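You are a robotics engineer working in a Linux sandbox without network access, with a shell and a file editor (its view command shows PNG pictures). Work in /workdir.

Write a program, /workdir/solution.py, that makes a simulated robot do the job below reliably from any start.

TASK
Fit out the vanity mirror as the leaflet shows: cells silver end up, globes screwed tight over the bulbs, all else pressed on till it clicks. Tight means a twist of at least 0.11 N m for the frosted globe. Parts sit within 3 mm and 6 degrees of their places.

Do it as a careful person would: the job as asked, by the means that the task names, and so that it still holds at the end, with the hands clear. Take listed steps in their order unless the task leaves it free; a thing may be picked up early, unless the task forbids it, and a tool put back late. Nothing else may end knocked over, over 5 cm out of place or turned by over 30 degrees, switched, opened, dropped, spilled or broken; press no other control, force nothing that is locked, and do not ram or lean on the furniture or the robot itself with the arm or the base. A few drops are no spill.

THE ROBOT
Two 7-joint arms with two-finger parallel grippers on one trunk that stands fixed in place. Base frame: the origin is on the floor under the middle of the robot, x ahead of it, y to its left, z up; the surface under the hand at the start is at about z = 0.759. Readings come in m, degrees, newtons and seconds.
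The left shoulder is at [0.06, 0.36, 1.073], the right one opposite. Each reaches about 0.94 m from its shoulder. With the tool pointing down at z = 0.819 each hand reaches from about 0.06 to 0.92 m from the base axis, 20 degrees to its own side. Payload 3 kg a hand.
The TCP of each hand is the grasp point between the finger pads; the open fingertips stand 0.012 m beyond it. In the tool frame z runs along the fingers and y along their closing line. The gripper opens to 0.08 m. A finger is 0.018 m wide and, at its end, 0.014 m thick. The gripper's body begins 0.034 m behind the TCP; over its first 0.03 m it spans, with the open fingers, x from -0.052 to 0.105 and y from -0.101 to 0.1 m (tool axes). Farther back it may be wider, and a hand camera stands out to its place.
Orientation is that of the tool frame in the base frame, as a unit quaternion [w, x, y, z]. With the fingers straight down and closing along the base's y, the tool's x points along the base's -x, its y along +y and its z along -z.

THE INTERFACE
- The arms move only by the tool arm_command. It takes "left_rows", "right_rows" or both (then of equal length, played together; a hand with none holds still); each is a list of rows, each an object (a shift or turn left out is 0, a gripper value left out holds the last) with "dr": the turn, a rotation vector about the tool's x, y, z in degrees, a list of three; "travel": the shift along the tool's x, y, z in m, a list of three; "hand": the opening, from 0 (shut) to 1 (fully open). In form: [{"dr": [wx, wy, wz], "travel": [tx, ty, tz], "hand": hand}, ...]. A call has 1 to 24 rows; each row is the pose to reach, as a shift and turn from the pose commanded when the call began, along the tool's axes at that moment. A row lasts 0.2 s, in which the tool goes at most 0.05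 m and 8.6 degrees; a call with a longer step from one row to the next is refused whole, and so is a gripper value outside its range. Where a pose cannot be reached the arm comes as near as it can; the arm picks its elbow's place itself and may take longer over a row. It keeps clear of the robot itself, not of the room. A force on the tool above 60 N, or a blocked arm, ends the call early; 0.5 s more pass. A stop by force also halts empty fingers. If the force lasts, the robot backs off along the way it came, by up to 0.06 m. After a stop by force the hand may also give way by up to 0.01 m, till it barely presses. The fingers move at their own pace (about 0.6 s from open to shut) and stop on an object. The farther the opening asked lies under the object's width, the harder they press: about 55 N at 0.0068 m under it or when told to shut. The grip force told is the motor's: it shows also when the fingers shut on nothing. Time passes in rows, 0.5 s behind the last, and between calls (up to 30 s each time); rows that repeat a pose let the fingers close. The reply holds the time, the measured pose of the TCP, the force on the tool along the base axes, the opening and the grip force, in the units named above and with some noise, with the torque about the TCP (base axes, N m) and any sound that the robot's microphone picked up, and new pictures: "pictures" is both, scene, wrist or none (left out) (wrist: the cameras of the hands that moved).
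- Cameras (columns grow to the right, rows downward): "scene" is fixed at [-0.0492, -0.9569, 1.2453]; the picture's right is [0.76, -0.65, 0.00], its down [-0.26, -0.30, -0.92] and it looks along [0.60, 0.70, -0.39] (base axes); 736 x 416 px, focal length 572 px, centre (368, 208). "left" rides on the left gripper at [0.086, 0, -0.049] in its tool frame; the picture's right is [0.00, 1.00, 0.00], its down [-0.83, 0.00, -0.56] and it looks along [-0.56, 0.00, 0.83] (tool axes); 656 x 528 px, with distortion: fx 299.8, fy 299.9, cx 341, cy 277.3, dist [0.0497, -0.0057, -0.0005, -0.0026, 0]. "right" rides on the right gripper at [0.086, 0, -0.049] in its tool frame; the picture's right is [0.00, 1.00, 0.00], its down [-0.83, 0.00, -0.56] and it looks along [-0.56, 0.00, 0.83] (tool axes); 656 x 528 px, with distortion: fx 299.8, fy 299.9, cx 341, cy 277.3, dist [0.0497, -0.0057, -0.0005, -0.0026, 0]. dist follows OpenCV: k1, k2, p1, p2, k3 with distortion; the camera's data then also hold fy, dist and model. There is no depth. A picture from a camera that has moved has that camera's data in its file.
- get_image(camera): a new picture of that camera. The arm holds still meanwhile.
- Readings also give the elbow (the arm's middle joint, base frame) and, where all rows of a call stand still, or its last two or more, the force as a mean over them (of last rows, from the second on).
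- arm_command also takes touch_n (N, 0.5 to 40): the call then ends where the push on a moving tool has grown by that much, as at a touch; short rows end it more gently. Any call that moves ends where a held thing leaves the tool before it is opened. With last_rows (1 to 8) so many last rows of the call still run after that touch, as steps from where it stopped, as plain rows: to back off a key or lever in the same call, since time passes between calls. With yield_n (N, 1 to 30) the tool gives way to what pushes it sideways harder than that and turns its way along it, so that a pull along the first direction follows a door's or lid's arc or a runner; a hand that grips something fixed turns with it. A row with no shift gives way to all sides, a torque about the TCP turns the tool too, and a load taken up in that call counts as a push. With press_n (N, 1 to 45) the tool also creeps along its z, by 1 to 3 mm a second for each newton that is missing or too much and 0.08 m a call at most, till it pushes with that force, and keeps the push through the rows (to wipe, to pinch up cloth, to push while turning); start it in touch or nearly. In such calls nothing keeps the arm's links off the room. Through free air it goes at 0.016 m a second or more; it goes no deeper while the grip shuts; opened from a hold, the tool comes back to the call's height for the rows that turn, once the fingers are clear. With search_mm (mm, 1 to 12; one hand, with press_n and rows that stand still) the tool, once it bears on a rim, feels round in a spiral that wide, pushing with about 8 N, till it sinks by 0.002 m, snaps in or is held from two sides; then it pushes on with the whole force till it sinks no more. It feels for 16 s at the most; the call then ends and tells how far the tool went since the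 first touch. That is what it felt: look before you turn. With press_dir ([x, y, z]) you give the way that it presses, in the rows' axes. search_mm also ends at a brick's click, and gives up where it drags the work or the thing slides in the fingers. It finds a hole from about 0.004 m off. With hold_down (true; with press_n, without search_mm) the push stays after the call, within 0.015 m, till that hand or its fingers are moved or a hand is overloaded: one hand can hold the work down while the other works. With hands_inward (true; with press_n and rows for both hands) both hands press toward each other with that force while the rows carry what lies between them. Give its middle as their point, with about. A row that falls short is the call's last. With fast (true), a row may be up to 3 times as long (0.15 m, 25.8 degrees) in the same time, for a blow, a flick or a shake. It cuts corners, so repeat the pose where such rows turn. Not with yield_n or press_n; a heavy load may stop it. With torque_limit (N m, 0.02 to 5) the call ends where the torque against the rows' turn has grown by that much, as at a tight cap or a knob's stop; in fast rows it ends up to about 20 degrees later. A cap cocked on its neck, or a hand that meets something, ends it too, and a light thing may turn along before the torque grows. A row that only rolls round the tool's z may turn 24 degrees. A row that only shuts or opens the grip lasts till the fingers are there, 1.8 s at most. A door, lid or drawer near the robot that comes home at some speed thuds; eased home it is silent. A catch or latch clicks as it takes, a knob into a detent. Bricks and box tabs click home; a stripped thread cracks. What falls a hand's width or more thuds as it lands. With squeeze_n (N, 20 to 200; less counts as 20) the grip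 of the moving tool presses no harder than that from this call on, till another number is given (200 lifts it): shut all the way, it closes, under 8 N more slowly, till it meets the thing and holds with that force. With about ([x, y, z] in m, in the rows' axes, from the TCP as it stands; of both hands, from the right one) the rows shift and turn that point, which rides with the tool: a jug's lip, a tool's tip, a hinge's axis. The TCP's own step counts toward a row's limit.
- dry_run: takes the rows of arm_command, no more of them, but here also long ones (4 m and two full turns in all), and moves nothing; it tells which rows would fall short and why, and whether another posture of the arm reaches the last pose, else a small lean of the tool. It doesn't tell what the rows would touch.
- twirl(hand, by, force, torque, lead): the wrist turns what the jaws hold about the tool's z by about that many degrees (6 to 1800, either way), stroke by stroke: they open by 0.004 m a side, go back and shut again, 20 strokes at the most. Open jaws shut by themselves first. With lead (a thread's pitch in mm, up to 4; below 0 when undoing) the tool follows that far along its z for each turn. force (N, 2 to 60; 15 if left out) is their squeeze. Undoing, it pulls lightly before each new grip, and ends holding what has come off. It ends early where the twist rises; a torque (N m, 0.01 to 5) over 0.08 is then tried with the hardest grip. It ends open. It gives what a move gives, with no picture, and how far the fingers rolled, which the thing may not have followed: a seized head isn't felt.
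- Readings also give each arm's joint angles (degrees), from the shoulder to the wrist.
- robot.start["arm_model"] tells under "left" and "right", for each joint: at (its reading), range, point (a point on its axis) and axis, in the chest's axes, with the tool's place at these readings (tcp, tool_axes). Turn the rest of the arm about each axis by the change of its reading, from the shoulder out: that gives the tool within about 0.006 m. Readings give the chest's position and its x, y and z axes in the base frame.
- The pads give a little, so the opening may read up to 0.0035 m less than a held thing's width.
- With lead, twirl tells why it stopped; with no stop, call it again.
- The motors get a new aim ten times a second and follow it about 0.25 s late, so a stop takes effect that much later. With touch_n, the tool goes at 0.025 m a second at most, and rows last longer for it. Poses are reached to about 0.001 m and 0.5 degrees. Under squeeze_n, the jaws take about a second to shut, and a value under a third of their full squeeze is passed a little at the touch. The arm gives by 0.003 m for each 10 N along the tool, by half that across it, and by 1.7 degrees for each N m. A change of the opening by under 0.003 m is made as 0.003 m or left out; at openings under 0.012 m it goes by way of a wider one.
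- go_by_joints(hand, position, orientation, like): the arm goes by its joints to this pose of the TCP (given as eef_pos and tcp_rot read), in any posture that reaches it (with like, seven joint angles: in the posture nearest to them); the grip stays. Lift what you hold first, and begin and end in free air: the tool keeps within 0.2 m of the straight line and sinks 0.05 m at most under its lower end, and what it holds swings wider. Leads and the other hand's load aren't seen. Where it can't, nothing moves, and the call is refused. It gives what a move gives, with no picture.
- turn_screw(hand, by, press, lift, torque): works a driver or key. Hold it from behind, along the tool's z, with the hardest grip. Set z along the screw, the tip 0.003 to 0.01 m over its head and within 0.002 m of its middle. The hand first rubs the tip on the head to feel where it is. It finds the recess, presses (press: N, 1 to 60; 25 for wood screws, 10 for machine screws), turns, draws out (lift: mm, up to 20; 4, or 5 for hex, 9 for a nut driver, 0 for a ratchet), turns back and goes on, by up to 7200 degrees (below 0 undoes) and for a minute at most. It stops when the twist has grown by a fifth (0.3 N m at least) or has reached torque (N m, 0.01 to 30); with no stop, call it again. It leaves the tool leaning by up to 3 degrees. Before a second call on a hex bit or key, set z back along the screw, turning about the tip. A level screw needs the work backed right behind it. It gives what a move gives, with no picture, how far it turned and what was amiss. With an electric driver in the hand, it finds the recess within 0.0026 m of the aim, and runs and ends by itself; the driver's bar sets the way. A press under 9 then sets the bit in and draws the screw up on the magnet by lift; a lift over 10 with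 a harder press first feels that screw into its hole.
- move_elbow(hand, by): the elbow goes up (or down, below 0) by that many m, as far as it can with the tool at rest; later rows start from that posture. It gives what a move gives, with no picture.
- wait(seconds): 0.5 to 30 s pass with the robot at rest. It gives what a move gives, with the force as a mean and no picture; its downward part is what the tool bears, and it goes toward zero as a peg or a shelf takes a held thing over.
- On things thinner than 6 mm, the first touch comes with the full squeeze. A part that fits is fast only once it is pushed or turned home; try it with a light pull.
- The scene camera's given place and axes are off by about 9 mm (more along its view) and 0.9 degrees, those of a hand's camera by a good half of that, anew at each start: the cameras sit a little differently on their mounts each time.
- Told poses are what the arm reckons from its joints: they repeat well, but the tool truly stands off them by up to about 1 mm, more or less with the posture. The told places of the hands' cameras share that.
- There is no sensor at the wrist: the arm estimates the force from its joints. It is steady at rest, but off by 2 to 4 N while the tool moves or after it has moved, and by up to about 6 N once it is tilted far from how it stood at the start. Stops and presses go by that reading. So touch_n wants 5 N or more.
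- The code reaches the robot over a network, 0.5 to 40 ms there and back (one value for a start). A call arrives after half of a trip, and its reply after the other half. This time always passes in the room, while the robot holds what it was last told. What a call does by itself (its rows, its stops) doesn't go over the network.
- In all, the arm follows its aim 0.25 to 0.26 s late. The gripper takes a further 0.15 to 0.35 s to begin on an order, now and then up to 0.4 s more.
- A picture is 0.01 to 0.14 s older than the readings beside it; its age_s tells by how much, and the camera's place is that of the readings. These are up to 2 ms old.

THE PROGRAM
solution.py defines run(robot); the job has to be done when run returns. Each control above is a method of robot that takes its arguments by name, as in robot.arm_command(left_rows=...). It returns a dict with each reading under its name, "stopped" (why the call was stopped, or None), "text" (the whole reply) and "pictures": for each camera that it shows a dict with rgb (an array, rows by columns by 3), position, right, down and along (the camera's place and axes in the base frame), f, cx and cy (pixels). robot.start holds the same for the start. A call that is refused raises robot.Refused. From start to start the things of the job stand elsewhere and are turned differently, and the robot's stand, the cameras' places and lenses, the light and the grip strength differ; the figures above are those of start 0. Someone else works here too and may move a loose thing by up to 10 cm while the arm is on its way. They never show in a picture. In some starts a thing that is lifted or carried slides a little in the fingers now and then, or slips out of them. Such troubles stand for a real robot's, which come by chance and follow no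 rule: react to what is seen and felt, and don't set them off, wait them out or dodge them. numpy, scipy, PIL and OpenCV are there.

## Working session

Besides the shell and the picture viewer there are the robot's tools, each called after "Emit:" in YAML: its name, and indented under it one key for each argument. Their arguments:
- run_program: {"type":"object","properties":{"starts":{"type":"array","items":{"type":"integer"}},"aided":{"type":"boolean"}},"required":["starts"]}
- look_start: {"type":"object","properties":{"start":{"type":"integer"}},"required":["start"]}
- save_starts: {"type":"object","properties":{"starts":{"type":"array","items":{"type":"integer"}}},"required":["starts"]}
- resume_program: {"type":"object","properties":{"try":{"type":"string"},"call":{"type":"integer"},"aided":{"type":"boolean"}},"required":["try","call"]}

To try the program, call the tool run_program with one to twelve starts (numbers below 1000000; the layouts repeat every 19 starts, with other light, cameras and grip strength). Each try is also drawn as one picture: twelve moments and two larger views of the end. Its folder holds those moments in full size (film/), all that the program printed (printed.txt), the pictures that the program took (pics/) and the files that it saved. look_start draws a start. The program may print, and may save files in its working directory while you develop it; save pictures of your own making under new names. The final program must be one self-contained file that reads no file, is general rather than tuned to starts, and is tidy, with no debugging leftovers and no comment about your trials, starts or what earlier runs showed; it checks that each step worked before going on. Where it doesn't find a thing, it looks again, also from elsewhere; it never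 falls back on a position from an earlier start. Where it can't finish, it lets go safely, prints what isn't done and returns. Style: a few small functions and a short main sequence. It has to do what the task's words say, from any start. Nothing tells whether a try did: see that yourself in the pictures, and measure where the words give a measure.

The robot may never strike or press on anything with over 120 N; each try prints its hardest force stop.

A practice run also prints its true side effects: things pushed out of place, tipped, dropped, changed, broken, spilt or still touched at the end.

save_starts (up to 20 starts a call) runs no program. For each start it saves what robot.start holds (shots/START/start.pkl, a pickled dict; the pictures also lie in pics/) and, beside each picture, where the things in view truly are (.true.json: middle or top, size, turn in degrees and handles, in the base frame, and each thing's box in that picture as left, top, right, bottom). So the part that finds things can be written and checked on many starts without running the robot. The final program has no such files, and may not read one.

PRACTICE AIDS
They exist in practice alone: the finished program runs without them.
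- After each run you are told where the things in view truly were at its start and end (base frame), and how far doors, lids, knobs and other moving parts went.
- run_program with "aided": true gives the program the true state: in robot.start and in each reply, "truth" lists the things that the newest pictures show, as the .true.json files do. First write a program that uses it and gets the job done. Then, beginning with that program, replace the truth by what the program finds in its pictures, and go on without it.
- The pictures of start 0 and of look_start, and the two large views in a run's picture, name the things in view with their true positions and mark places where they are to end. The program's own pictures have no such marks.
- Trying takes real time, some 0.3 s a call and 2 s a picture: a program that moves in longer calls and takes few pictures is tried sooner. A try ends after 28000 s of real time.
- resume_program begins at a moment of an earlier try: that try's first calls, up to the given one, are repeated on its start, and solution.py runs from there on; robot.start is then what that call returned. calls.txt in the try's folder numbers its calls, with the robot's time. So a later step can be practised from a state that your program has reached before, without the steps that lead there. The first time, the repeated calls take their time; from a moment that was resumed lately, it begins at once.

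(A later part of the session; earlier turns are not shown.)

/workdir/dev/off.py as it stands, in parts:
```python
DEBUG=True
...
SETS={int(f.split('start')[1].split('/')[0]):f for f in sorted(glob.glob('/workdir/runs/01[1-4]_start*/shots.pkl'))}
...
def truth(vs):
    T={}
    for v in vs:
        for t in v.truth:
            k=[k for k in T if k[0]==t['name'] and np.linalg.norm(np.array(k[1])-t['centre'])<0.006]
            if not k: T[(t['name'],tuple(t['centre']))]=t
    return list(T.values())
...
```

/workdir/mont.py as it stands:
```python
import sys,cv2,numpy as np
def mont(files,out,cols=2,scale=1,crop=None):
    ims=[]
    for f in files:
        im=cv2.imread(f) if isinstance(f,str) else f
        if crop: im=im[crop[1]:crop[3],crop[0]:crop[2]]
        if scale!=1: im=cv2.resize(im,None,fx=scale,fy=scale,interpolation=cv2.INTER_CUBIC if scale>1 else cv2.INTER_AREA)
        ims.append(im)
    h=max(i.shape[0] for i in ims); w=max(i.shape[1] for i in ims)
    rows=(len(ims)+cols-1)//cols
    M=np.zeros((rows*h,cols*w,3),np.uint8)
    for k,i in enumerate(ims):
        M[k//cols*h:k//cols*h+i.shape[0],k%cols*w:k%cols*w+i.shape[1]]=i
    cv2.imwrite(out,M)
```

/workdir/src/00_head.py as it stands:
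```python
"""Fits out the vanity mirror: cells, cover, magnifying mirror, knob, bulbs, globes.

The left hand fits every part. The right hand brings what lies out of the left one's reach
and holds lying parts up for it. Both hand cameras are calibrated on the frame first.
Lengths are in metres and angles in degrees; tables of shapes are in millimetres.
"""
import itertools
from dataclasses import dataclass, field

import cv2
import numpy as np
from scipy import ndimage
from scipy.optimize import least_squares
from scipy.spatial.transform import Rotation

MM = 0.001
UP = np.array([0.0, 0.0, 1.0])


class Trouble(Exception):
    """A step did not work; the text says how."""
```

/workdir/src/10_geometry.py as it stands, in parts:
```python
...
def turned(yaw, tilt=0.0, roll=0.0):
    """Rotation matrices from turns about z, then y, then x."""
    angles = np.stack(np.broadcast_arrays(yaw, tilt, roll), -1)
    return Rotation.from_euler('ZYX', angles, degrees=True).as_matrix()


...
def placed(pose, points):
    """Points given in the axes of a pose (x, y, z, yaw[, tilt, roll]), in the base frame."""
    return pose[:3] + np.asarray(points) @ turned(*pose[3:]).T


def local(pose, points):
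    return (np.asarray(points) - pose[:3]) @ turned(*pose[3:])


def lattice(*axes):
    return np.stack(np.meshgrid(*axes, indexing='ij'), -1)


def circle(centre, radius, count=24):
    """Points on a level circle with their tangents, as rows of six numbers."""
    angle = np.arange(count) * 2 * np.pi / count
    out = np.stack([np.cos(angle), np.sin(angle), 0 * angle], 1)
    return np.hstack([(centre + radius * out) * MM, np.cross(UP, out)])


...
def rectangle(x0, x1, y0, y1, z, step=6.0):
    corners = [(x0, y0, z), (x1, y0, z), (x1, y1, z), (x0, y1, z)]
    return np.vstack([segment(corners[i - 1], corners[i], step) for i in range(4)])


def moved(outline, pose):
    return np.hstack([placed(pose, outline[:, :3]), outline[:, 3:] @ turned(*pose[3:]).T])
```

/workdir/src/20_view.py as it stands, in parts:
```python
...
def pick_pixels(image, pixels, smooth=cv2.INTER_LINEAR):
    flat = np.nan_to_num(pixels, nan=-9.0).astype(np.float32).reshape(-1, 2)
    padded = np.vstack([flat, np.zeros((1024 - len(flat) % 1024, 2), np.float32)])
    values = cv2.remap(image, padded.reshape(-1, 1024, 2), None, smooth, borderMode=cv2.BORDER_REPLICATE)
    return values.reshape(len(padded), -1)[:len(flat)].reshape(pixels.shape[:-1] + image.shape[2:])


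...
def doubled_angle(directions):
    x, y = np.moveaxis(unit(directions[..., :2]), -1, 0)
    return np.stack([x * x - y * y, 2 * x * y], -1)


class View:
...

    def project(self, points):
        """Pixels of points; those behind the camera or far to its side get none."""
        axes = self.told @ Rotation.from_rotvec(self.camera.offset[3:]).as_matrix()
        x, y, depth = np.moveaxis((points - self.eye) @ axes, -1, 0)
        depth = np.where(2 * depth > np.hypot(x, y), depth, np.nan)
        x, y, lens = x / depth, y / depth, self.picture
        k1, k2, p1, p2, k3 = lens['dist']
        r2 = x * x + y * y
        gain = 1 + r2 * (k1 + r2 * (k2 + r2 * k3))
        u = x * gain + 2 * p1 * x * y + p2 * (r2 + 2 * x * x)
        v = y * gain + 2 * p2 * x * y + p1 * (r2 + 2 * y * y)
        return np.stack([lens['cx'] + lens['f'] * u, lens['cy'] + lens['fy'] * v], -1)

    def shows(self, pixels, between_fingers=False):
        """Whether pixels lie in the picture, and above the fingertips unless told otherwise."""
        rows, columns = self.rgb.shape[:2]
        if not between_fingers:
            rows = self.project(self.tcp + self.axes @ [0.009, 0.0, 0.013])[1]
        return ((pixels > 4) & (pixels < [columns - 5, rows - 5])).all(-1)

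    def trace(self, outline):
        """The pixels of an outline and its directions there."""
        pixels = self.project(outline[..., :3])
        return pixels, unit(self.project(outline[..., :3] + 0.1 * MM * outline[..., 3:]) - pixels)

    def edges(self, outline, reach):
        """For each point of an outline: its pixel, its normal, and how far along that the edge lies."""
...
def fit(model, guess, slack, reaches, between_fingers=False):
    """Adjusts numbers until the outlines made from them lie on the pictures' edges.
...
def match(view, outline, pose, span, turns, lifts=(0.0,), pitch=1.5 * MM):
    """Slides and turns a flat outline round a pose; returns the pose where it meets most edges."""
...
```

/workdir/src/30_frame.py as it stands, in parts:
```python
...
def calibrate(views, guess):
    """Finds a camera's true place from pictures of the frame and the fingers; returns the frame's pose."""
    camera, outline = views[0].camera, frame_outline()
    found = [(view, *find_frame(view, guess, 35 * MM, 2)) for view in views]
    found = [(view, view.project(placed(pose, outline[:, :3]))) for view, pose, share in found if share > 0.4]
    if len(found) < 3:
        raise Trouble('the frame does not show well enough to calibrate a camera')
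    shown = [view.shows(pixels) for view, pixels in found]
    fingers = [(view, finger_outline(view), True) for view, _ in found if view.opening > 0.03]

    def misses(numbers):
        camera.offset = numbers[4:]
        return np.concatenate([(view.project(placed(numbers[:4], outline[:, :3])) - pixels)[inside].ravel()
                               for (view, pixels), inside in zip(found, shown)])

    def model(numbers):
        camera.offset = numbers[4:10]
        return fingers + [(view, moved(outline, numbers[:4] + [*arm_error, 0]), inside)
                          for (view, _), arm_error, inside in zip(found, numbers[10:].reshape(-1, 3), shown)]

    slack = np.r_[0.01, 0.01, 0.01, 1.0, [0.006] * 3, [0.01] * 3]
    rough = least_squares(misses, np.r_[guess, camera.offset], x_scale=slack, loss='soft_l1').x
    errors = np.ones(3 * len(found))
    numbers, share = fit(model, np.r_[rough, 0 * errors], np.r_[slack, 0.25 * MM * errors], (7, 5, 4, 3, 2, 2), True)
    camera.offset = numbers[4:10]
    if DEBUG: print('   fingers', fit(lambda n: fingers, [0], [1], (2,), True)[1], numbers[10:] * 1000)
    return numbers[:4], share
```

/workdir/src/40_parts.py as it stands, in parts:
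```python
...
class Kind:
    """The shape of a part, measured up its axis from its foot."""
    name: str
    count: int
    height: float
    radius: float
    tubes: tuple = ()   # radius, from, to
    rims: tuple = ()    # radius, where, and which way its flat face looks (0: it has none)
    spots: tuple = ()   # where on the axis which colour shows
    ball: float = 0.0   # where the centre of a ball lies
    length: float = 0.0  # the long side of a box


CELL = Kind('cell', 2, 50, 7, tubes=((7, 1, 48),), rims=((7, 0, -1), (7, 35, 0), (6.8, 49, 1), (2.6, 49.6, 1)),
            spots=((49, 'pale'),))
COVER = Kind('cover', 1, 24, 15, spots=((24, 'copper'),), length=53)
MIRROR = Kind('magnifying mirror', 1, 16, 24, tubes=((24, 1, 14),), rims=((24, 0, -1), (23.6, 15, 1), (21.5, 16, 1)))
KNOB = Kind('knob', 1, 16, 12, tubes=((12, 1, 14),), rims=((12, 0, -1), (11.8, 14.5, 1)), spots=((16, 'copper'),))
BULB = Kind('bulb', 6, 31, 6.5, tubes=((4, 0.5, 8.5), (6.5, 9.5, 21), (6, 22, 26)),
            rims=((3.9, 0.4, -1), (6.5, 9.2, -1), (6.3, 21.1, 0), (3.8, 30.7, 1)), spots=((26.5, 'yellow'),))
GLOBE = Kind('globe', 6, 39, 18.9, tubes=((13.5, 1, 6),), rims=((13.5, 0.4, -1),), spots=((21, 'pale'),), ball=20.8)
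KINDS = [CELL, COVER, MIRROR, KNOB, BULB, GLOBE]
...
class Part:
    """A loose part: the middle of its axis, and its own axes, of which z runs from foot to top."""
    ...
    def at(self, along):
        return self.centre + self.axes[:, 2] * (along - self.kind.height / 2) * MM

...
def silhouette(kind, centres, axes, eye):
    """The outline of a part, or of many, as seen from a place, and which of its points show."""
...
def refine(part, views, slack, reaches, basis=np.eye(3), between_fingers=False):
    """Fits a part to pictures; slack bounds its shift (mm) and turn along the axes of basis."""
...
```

View /workdir/v/a.png

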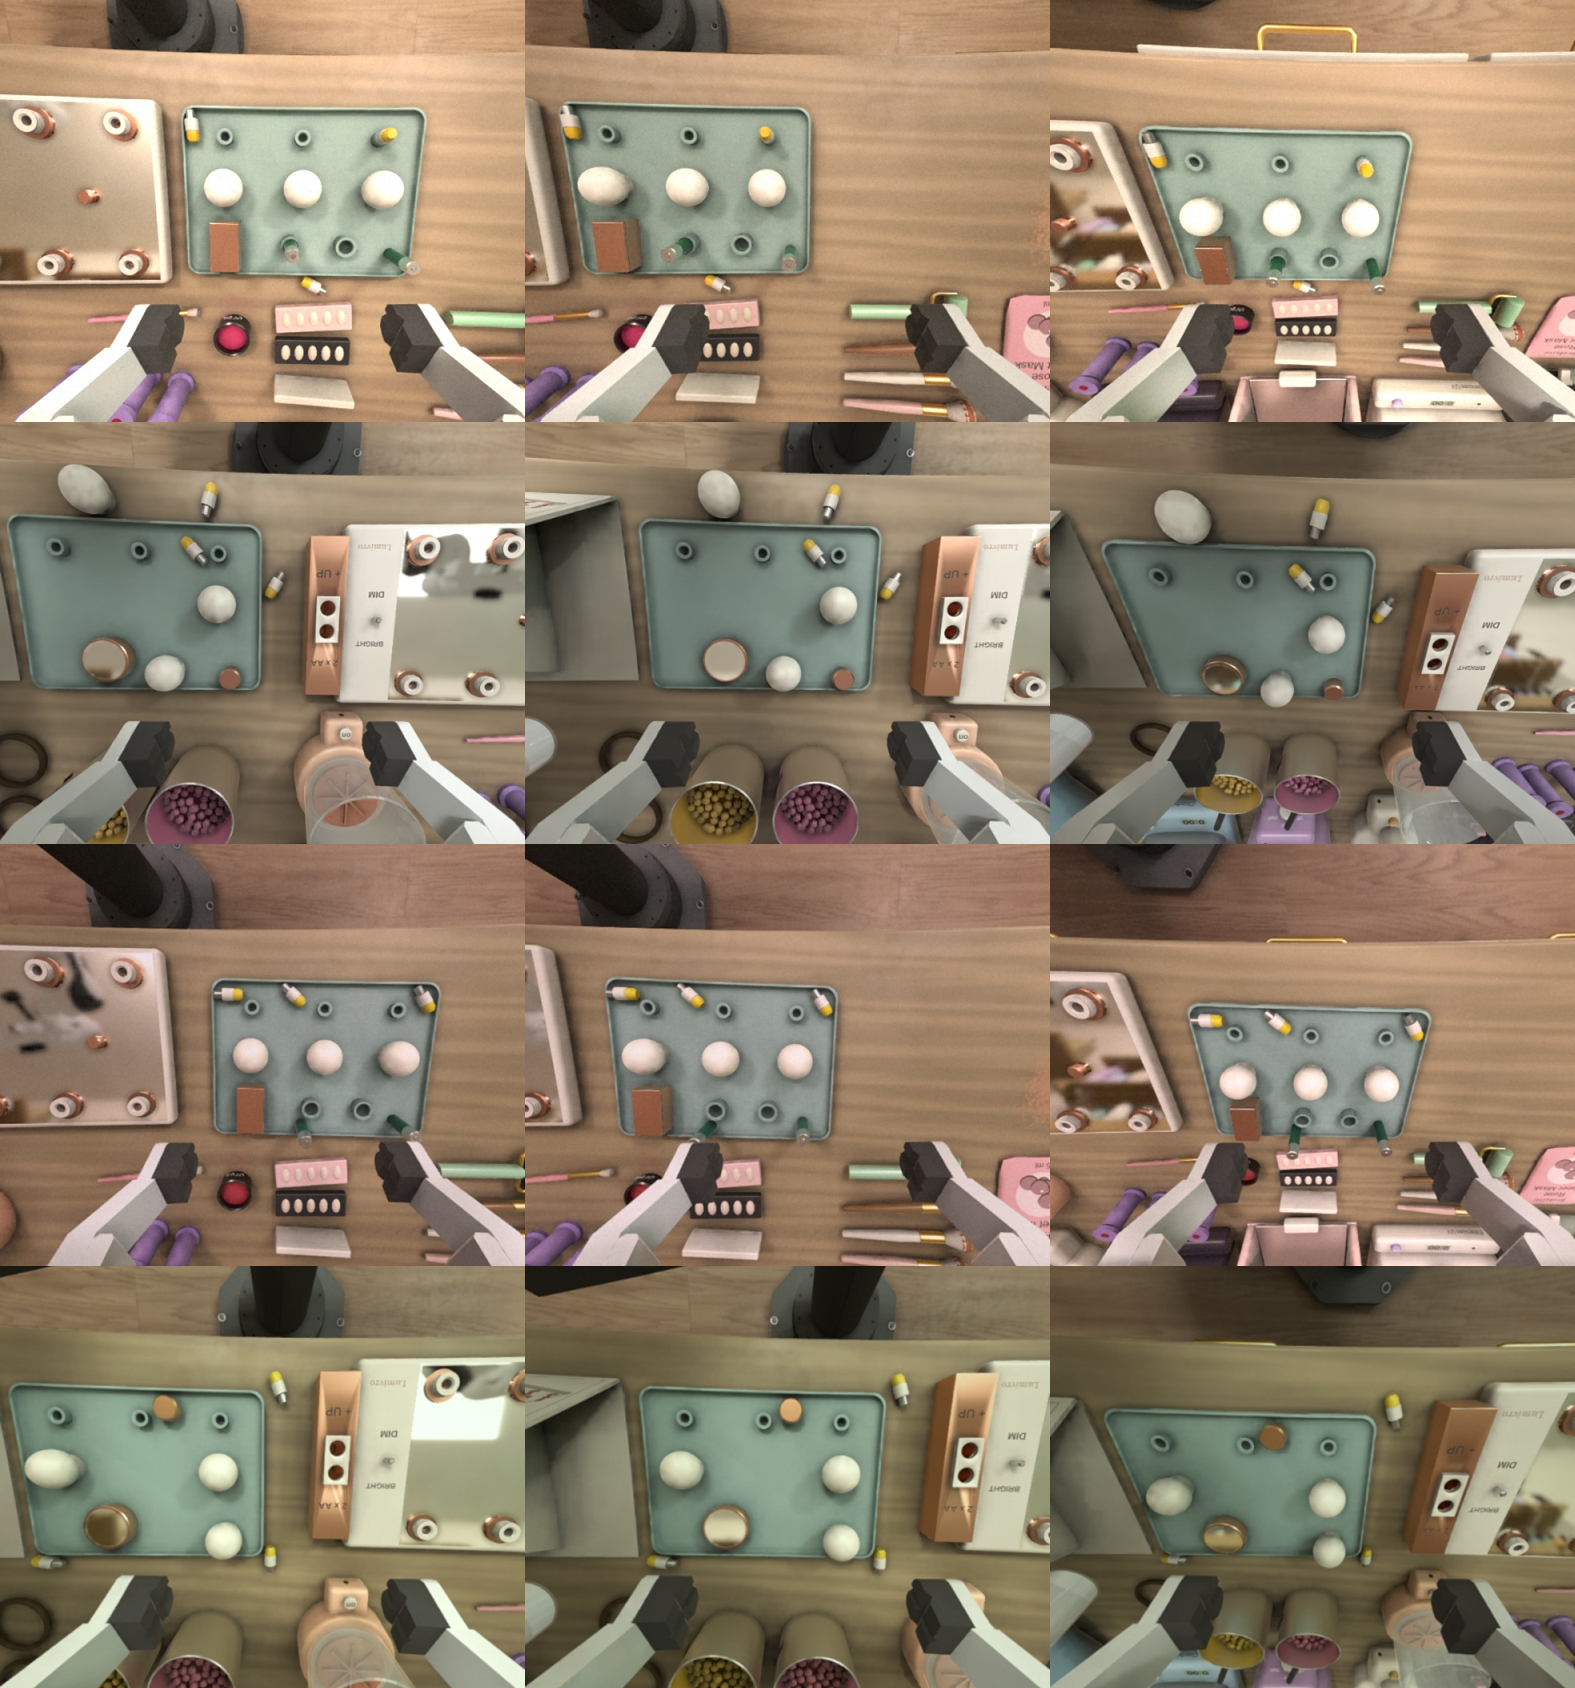

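```bash
cd /workdir; python3 - <<'E'
import re
p='src/00_head.py'; s=open(p).read()
s=s.replace("from dataclasses import dataclass, field\n","from dataclasses import dataclass, field\nfrom functools import cached_property\n")
open(p,'w').write(s)
p='src/20_view.py'; s=open(p).read()
s=s.replace('''    def project(self, points):''','''    @cached_property
    def edge_field(self):
        return edge_field(self.rgb, 1.5)

    @cached_property
    def tints(self):
        """Where the picture has each of the parts' colours."""
        red, green, blue = np.moveaxis(self.rgb / self.camera.white + 0.01, 2, 0)
        red, blue = red / green, blue / green
        masks = {'yellow': (blue < 0.65) & (red > 0.9) & (red < 1.35) & (green > 0.2),
                 'copper': (red > 1.2) & (blue < 0.95),
                 'green': (red < 0.7) & (blue < 0.97),
                 'pale': (np.abs(red - 1) < 0.11) & (np.abs(blue - 1) < 0.11) & (green > 0.35)}
        return {name: mask.astype(np.float32) for name, mask in masks.items()}

    def project(self, points):''')
open(p,'w').write(s)
p='src/30_frame.py'; s=open(p).read()
s=s.replace('''    if DEBUG: print('   fingers', fit(lambda n: fingers, [0], [1], (2,), True)[1], numbers[10:] * 1000)
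''','''    band = placed(numbers[:4], lattice(np.arange(-80, 81, 10), [-145, -105], [-10]).reshape(-1, 3) * MM)
    camera.white = np.median(np.vstack([pick_pixels(view.rgb, view.project(band))[view.shows(view.project(band))]
                                        for view, _ in found]), 0)
''')
open(p,'w').write(s)
p='src/40_parts.py'; s=open(p).read()
s=s.replace("spots=((49, 'pale'),))","spots=((46, 'pale'), (15, 'green')), lies=True)")
s=s.replace("spots=((26.5, 'yellow'),))","spots=((26.5, 'yellow'),),\n            lies=True)")
s=s.replace("    length: float = 0.0  # the long side of a box\n","    length: float = 0.0  # the long side of a box\n    lies: bool = False  # whether it also rests on its side\n")
s=s.rstrip('\n')+'''


def rests(kind):
    """The ways in which a part can rest: its axes, and how high its middle then lies."""
    standing = [(turned(yaw), kind.height / 2) for yaw in np.arange(0, 180, 7.5 if kind.length else 180)]
    return standing + [(turned(yaw, 90), kind.radius) for yaw in np.arange(0, 360 * kind.lies, 10.0)]


def colour_share(views, points, tint):
    """In what share of the pictures that show them these points have a colour."""
    pixels = [view.project(points) for view in views]
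    shown = [view.shows(there) for view, there in zip(views, pixels)]
    hits = [pick_pixels(view.tints[tint], there) for view, there in zip(views, pixels)]
    return np.sum(np.multiply(hits, shown), 0) / np.maximum(np.sum(shown, 0), 2)


def edge_share(kind, views, centres, axes):
    """How well the outlines of parts at these places meet the pictures' edges."""
    total, count = 0.0, 0
    for view in views:
        outline, visible = silhouette(kind, centres, axes, view.eye)
        thin = slice(None, None, 1 + outline.shape[1] // 50)
        pixels, along = view.trace(outline[:, thin])
        shown = visible[:, thin] & view.shows(pixels)
        agreement = np.nan_to_num((pick_pixels(view.edge_field, pixels) * doubled_angle(along)).sum(-1))
        total, count = total + (agreement * shown).sum(1), count + shown.sum(1)
    return total / (count + 20)


def search(kind, views, ground, most):
    """Tries a part on every point of the ground; returns the likeliest ones, fitted to the pictures."""
    trials = []
    for axes, lift in rests(kind):
        centres = ground + lift * MM * UP
        for along, tint in kind.spots:
            centres = centres[colour_share(views, Part(kind, centres, axes).at(along), tint) > 0.3]
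        for batch in np.array_split(centres, np.arange(2000, len(centres), 2000)) if len(centres) else ():
            trials += zip(edge_share(kind, views, batch, axes), batch, itertools.repeat(axes))
    found = []
    for _, centre, axes in sorted(trials, key=lambda trial: -trial[0])[:3000]:
        if len(found) < most and all(np.linalg.norm(centre - other.centre) > kind.radius * MM for other in found):
            found.append(Part(kind, centre, axes))
    return [settle(part, views, (4, 3, 2, 2)) for part in found]


def settle(part, views, reaches):
    """Fits a part that rests on something level."""
    return refine(part, views, [2, 2, 1, 0, 0, 8 if part.kind.length or not part.upright else 0], reaches)


'''
open(p,'w').write(s)
open('src/50_table.py','w').write('''# ---------------------------------------------------------------- the table

BULB_RINGS = [(-62, y) for y in (-80, 0, 80)]
CELL_RINGS = [(52, 50), (52, -10)]


def find_tray(views, guess):
    """A tray's pose, with its origin on the table under its middle."""
    rim = rectangle(-89.5, 89.5, -124.5, 124.5, 10.3, 4)
    straight = (np.abs(rim[:, :2]) < [75 * MM, 110 * MM]).any(1)
    outline = np.vstack([rim[straight]] + [circle([x, y, 13.5], 7.8) for x, y in BULB_RINGS])
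    poses = [match(view, outline, guess, 80 * MM, np.arange(-20, 21, 2.0)) for view in views]
    return max((fit(lambda trial: [(view, moved(outline, trial), True) for view in views],
                    pose, [0.003, 0.003, 0, 2], (4, 3, 2)) for pose in poses), key=lambda result: result[1])


''')
E
cat >> dev/off.py <<'E'
NAMES={'cell':CELL,'cover':COVER,'magni':MIRROR,'knob':KNOB,'bulb':BULB,'globe':GLOBE}
def kind_of(t):
    k=[k for n,k in NAMES.items() if n in t['name']]; return k[0] if k else None
_load=load
def load(s,cal=True):
    vs,cams,fr=_load(s,cal)
    if cal:
        band = placed(fr, lattice(np.arange(-80, 81, 10), [-145, -105], [-10]).reshape(-1, 3) * MM)
        for k,c in cams.items(): c.white=np.median(np.vstack([pick_pixels(v.rgb,v.project(band))[v.shows(v.project(band))] for v in vs if v.side==k and v.tag=='cal']),0)
    return vs,cams,fr
E
cat > dev/u2.py <<'E'
from off import *
for s in SETS:
    vs,cams,fr=load(s); T=[t for t in truth(vs) if kind_of(t)]
    for side,y in (('left',260),('right',-355)):
        V=[v for v in vs if v.side==side and v.tag=='tray']; t0=time.time()
        tray,share=find_tray(V,np.r_[placed(fr,[0,y*MM,-33*MM]),fr[3]]); t1=time.time()
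        g=placed(fr,lattice(np.arange(-150,150,2),np.arange(120,480,2) if y>0 else np.arange(-520,-195,2),[-33]).reshape(-1,3)*MM)
        g[:,2]+=5*MM*(np.abs(local(tray,g)[:,:2])<[.09,.125]).all(1)
        print(s,side,'tray',local(fr,tray[:3])[:2]*1e3,'%.1f %.2f'%(tray[3]-fr[3],share),'%.1fs'%(t1-t0))
        for k in KINDS:
            t0=time.time(); F=search(k,V,g,k.count+3); out=[]
            tt=[t for t in T if kind_of(t) is k and local(fr,t['centre'])[1]*y>0]
            for p in sorted(F,key=lambda p:-p.merit):
                e=min([np.linalg.norm(p.centre-t['centre']) for t in tt]+[1])*1e3
                out.append(('%.2f'%p.merit)+('(%.1f)'%e if e<4 else '~' if e<25 else 'x'))
            print('   ',k.name[:5],len(tt),' '.join(out),'%.1fs'%(time.time()-t0))
    if s==22: break
E
cd dev; python3 u2.py
```

```text
20 left tray [ -0.49 254.28] -0.3 0.72 0.4s
    cell 2 0.77(0.9) 0.68(0.3) 0.42~ 0.38~ 0.37~ 0.6s
    cover 1 0.84(0.8) 0.49~ 0.47~ 0.40~ 0.6s
    magni 0 0.48x 0.46x 0.40x 0.40x 1.5s
    knob 0 0.34x 0.32x 0.26x 0.26x 0.1s
    bulb 3 0.77(0.9) 0.70(0.9) 0.68(1.8) 0.58~ 0.44~ 0.42~ 0.41~ 0.40~ 0.36x 0.8s
    globe 3 0.94(0.3) 0.92(0.3) 0.90(0.3) 0.49x 0.48x 0.43x 0.41x 0.39x 0.35x 0.6s
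20 right tray [  -3.71 -365.35] -0.4 0.81 0.4s
    cell 0  0.2s
    cover 0 0.33x 0.33x 0.31x 0.21x 0.8s
    magni 0 0.74x 0.47x 0.43x 0.35x 1.5s
    knob 1 0.86(0.8) 0.41x 0.38x 0.23x 0.1s
    bulb 3 0.82(0.9) 0.77(1.1) 0.66(1.4) 0.47~ 0.43~ 0.37~ 0.35~ 0.32~ 0.30~ 0.7s
    globe 3 0.98(0.7) 0.92(1.1) 0.91(0.4) 0.48x 0.38x 0.29x 0.28x 0.25x 0.25x 0.5s
24 left tray [ -5.59 277.14] 1.5 0.63 0.4s
    cell 2 0.73(1.5) 0.63(1.6) 0.48x 0.44~ 0.38~ 0.5s
    cover 1 0.83(1.7) 0.32x 0.30x 0.27x 0.9s
    magni 0 0.44x 0.39x 0.39x 0.33x 1.5s
    knob 0 0.50x 0.48x 0.31x 0.29x 0.1s
    bulb 3 0.84(1.0) 0.78(1.5) 0.56(3.0) 0.51~ 0.49~ 0.49~ 0.35~ 0.31~ 0.29~ 0.8s
    globe 3 0.96(1.7) 0.91(1.5) 0.88(1.8) 0.41x 0.38x 0.37x 0.29x 0.22x 0.14x 0.4s
24 right tray [  35.31 -352.67] -0.1 0.88 0.4s
    cell 0  0.2s
    cover 0 0.41x 0.40x 0.36x 0.32x 1.1s
    magni 0 0.76x 0.46x 0.39x 0.35x 1.4s
    knob 1 0.58(1.0) 0.41x 0.37x 0.30x 0.1s
    bulb 3 0.82(0.6) 0.75(1.1) 0.69(1.0) 0.49~ 0.48~ 0.42~ 0.41~ 0.29~ 0.24~ 0.8s
    globe 3 0.90(0.2) 0.88(0.4) 0.87(0.8) 0.59x 0.30x 0.26x 0.25x 0.24x 0.24x 0.5s
19 left tray [  2.65 268.75] 0.0 0.66 0.4s
    cell 2 0.77(1.3) 0.76(0.5) 0.40~ 0.38~ 0.29~ 0.5s
    cover 1 0.83(1.7) 0.54~ 0.40~ 0.37~ 0.6s
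    magni 0 0.52x 0.41x 0.36x 0.32x 1.5s
    knob 0 0.30x 0.29x 0.24x 0.24x 0.1s
    bulb 3 0.72(0.2) 0.71(1.3) 0.71(1.6) 0.48~ 0.48~ 0.47~ 0.41~ 0.27x 0.26~ 0.9s
    globe 3 0.95(0.6) 0.93(0.2) 0.88(0.8) 0.43x 0.33x 0.31x 0.30x 0.23x 0.20x 0.4s
19 right tray [  15.91 -344.82] -1.0 0.76 0.4s
    cell 0  0.2s
    cover 0 0.33x 0.30x 0.30x 0.29x 0.7s
    magni 0 0.74x 0.41x 0.41x 0.37x 1.4s
    knob 1 0.77(0.4) 0.34x 0.21x 0.13x 0.1s
    bulb 3 0.86(0.7) 0.83(0.8) 0.72(0.2) 0.52~ 0.52~ 0.49~ 0.46~ 0.43~ 0.34~ 0.7s
    globe 3 0.94(0.3) 0.93(0.5) 0.89(0.4) 0.45x 0.39x 0.39x 0.35x 0.33x 0.28x 0.4s
21 left tray [ -5.06 267.63] 1.6 0.73 0.4s
    cell 2 0.86(0.9) 0.66(0.7) 0.40x 0.37~ 0.37~ 0.5s
    cover 1 0.85(0.9) 0.48~ 0.42~ 0.37~ 0.7s
    magni 0 0.45x 0.41x 0.41x 0.29x 1.5s
    knob 0 0.28x 0.28x 0.23x 0.20x 0.1s
    bulb 3 0.83(0.9) 0.81(1.1) 0.80(1.2) 0.48~ 0.45~ 0.40~ 0.38~ 0.35~ 0.29~ 0.7s
    globe 3 0.97(0.6) 0.96(0.7) 0.89(0.2) 0.40x 0.39x 0.38x 0.36x 0.31x 0.30x 0.4s
21 right tray [  18.99 -366.97] 1.5 0.75 0.4s
    cell 0  0.2s
    cover 0 0.36x 0.29x 0.27x 0.18x 2.2s
    magni 0 0.65x 0.44x 0.41x 0.36x 1.4s
    knob 1 0.83(0.9) 0.41x 0.37~ 0.23x 0.1s
    bulb 3 0.80(0.4) 0.79(1.2) 0.61(0.7) 0.46~ 0.41~ 0.37~ 0.33x 0.29~ 0.29~ 1.0s
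    globe 3 0.93(0.6) 0.91(0.5) 0.86(0.4) 0.42x 0.28x 0.26x 0.23x 0.20x 0.20x 0.4s
22 left tray [ 28.01 278.92] -1.7 0.83 0.4s
    cell 2 0.41~ 0.40~ 0.3s
    cover 1 0.84(0.6) 0.54~ 0.53~ 0.26x 1.1s
    magni 0 0.46x 0.45x 0.42x 0.35x 1.5s
    knob 0 0.31x 0.31x 0.29x 0.25x 0.1s
    bulb 4 0.75(1.1) 0.74(1.3) 0.61~ 0.48~ 0.46~ 0.46~ 0.46~ 0.40~ 0.35~ 0.8s
    globe 3 0.94(1.2) 0.87(1.3) 0.85(0.9) 0.39x 0.35x 0.33x 0.31x 0.21x 0.18x 0.4s
22 right tray [  23.73 -369.18] -0.3 0.80 0.4s
    cell 0  0.2s
    cover 0 0.33x 0.28x 0.28x 0.22x 1.6s
    magni 1 0.75(0.8) 0.45x 0.44x 0.33x 1.4s
    knob 1 0.73(0.9) 0.34x 0.34x 0.33x 0.1s
    bulb 3 0.81(1.7) 0.79(0.8) 0.68(0.9) 0.65~ 0.56~ 0.41~ 0.40~ 0.35~ 0.32~ 0.9s
    globe 3 0.95(0.5) 0.93(0.7) 0.85(0.9) 0.42x 0.30x 0.29x 0.27x 0.26x 0.23x 0.4s
```

```bash
cd /workdir; sed -i "s/spots=((46, 'pale'), (15, 'green')), lies=True/spots=((10, 'green'), (24, 'green')), lies=True/" src/40_parts.py
cat > dev/u2.py <<'E'
from off import *
for s in SETS:
    vs,cams,fr=load(s); T=[t for t in truth(vs) if kind_of(t)]; ALL=[]
    for side,y in (('left',260),('right',-355)):
        V=[v for v in vs if v.side==side and v.tag=='tray']; t0=time.time()
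        tray,share=find_tray(V,np.r_[placed(fr,[0,y*MM,-33*MM]),fr[3]]); t1=time.time()
        g=placed(fr,lattice(np.arange(-150,150,2),np.arange(120,480,2) if y>0 else np.arange(-520,-195,2),[-33]).reshape(-1,3)*MM)
        g[:,2]+=5*MM*(np.abs(local(tray,g)[:,:2])<[.09,.125]).all(1)
        for k in KINDS: ALL+=search(k,V,g,k.count+5)
    keep=[]
    for p in sorted(ALL,key=lambda p:-p.merit):
        if all(np.linalg.norm((p.centre-q.centre)[:2])>(max(p.kind.radius,9)+max(q.kind.radius,9))*MM*0.9 for q in keep): keep.append(p)
    line=''
    for k in KINDS:
        tt=[t for t in T if kind_of(t) is k]; out=[]
        for p in [p for p in keep if p.kind is k][:k.count+1]:
            e=min([np.linalg.norm(p.centre-t['centre']) for t in tt]+[1])*1e3
            out.append(('%d'%(p.merit*100))+('' if e<2.5 else '(%.0f)'%e if e<25 else 'x'))
        line+=' | '+k.name[:3]+' '+' '.join(out)
    print(s,line)
E
cd dev; python3 u2.py
```

```text
20  | cel 76 68 | cov 84 21x | mag 73x 40x | kno 86 32x | bul 82 77 76 69 67 66 42x | glo 98 93 92 92 91 89 41x
24  | cel 73 63 32x | cov 82 32x | mag 76x 32x | kno 57 | bul 83 81 78 74 69 56(3) 43(25) | glo 96 90 89 88 87 87 22x
19  | cel 76 75 | cov 82 33x | mag 74x 38x | kno 77 21x | bul 86 83 71 71 70 70 36(23) | glo 95 93 93 92 88 88 29x
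21  | cel 85 65 42(24) | cov 84 25x | mag 64x 44x | kno 83 25x | bul 82 81 80 80 79 60 36(21) | glo 96 96 93 90 88 86 22x
22  | cel 73 58 | cov 83 33x | mag 74 25x | kno 72 29x | bul 80 78 74 74 67 61(5) | glo 94 93 92 87 85 84 23x
25  | cel 70 55 | cov 77 39x | mag 77x 33x | kno 88x 22x | bul 72 72 64 63 32x 28(22) | glo 97 93 91 91 84 83 25x
28  | cel 68 66 | cov 80 33x | mag 67x 42x | kno 89x 22x | bul 87 84 80 79 75 63 55(19) | glo 97 93 89 88 86 86 34x
29  | cel 83 75 38(25) | cov 84 38x | mag 80x 60x | kno 31x 24x | bul 94 81 81 81 81 74 47x | glo 98 97 93 92 90 90 27x
31  | cel 65 60 42(25) | cov 84 40x | mag 66 33x | kno 29x 23x | bul 87 82 79 75 72 51(20) 38(25) | glo 94 94 93 89 88 84 25x
34  | cel 64 60 | cov 83 42x | mag 62 54x | kno 61 23x | bul 84 81 71 68 62 60 47(20) | glo 95 94 92 89 87 84 20x
36  | cel 44(21) 38(15) | cov 73 44x | mag 79 34x | kno 90 | bul 92 83 78 67 65 63 49(20) | glo 96 94 90 89 86 84 25x
37  | cel 73 60 | cov 79 34x | mag 73 33x | kno 70 19x | bul 86 80 78 76 76 71 49(20) | glo 93 93 90 90 90 87 28x
```

```bash
cd /workdir/dev; cat > u3.py <<'E'
from off import *
ims=[]
for s,side in ((25,'left'),(25,'right'),(29,'right'),(31,'right'),(31,'left'),(36,'left')):
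    vs,cams,fr=load(s)
    print(s,side,[(t['name'][-5:],(local(fr,t['centre'])*1e3).round().tolist(),t['tilt']) for t in truth(vs) if kind_of(t) in (BULB,KNOB,CELL) and (local(fr,t['centre'])[1]>0)==(side=='left')])
    ims+=[v.picture['rgb'][:400,:,::-1] for v in vs if v.tag=='tray' and v.side==side]
mont(ims,'../v/a.png',3,0.8)
E
python3 u3.py
```

```text
25 left [(' cell', [67.0, 337.0, -3.0], 0), (' cell', [61.0, 257.0, -3.0], 0), (' bulb', [-60.0, 399.0, -27.0], 90), (' bulb', [-95.0, 220.0, -27.0], 90), (' bulb', [11.0, 158.0, -22.0], 90)]
25 right [(' bulb', [-32.0, -365.0, -22.0], 90), (' bulb', [95.0, -454.0, -22.0], 90), (' bulb', [113.0, -331.0, -22.0], 90)]
29 right [(' bulb', [110.0, -223.0, -26.0], 90), (' bulb', [89.0, -458.0, -21.0], 90), (' bulb', [-92.0, -363.0, -26.0], 90)]
31 right [(' bulb', [74.0, -228.0, -22.0], 90), (' bulb', [91.0, -447.0, -22.0], 90), (' bulb', [-85.0, -341.0, -27.0], 90), (' knob', [132.0, -319.0, -25.0], 0)]
31 left [(' cell', [69.0, 332.0, -3.0], 0), (' cell', [70.0, 272.0, -3.0], 0), (' bulb', [-83.0, 395.0, -27.0], 90), (' bulb', [54.0, 145.0, -27.0], 90), (' bulb', [115.0, 305.0, -27.0], 90)]
36 left [(' cell', [115.0, 337.0, -3.0], 0), (' cell', [118.0, 232.0, -3.0], 0), (' bulb', [-70.0, 164.0, -27.0], 90), (' bulb', [-25.0, 216.0, -22.0], 90), (' bulb', [92.0, 403.0, -27.0], 90)]
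```

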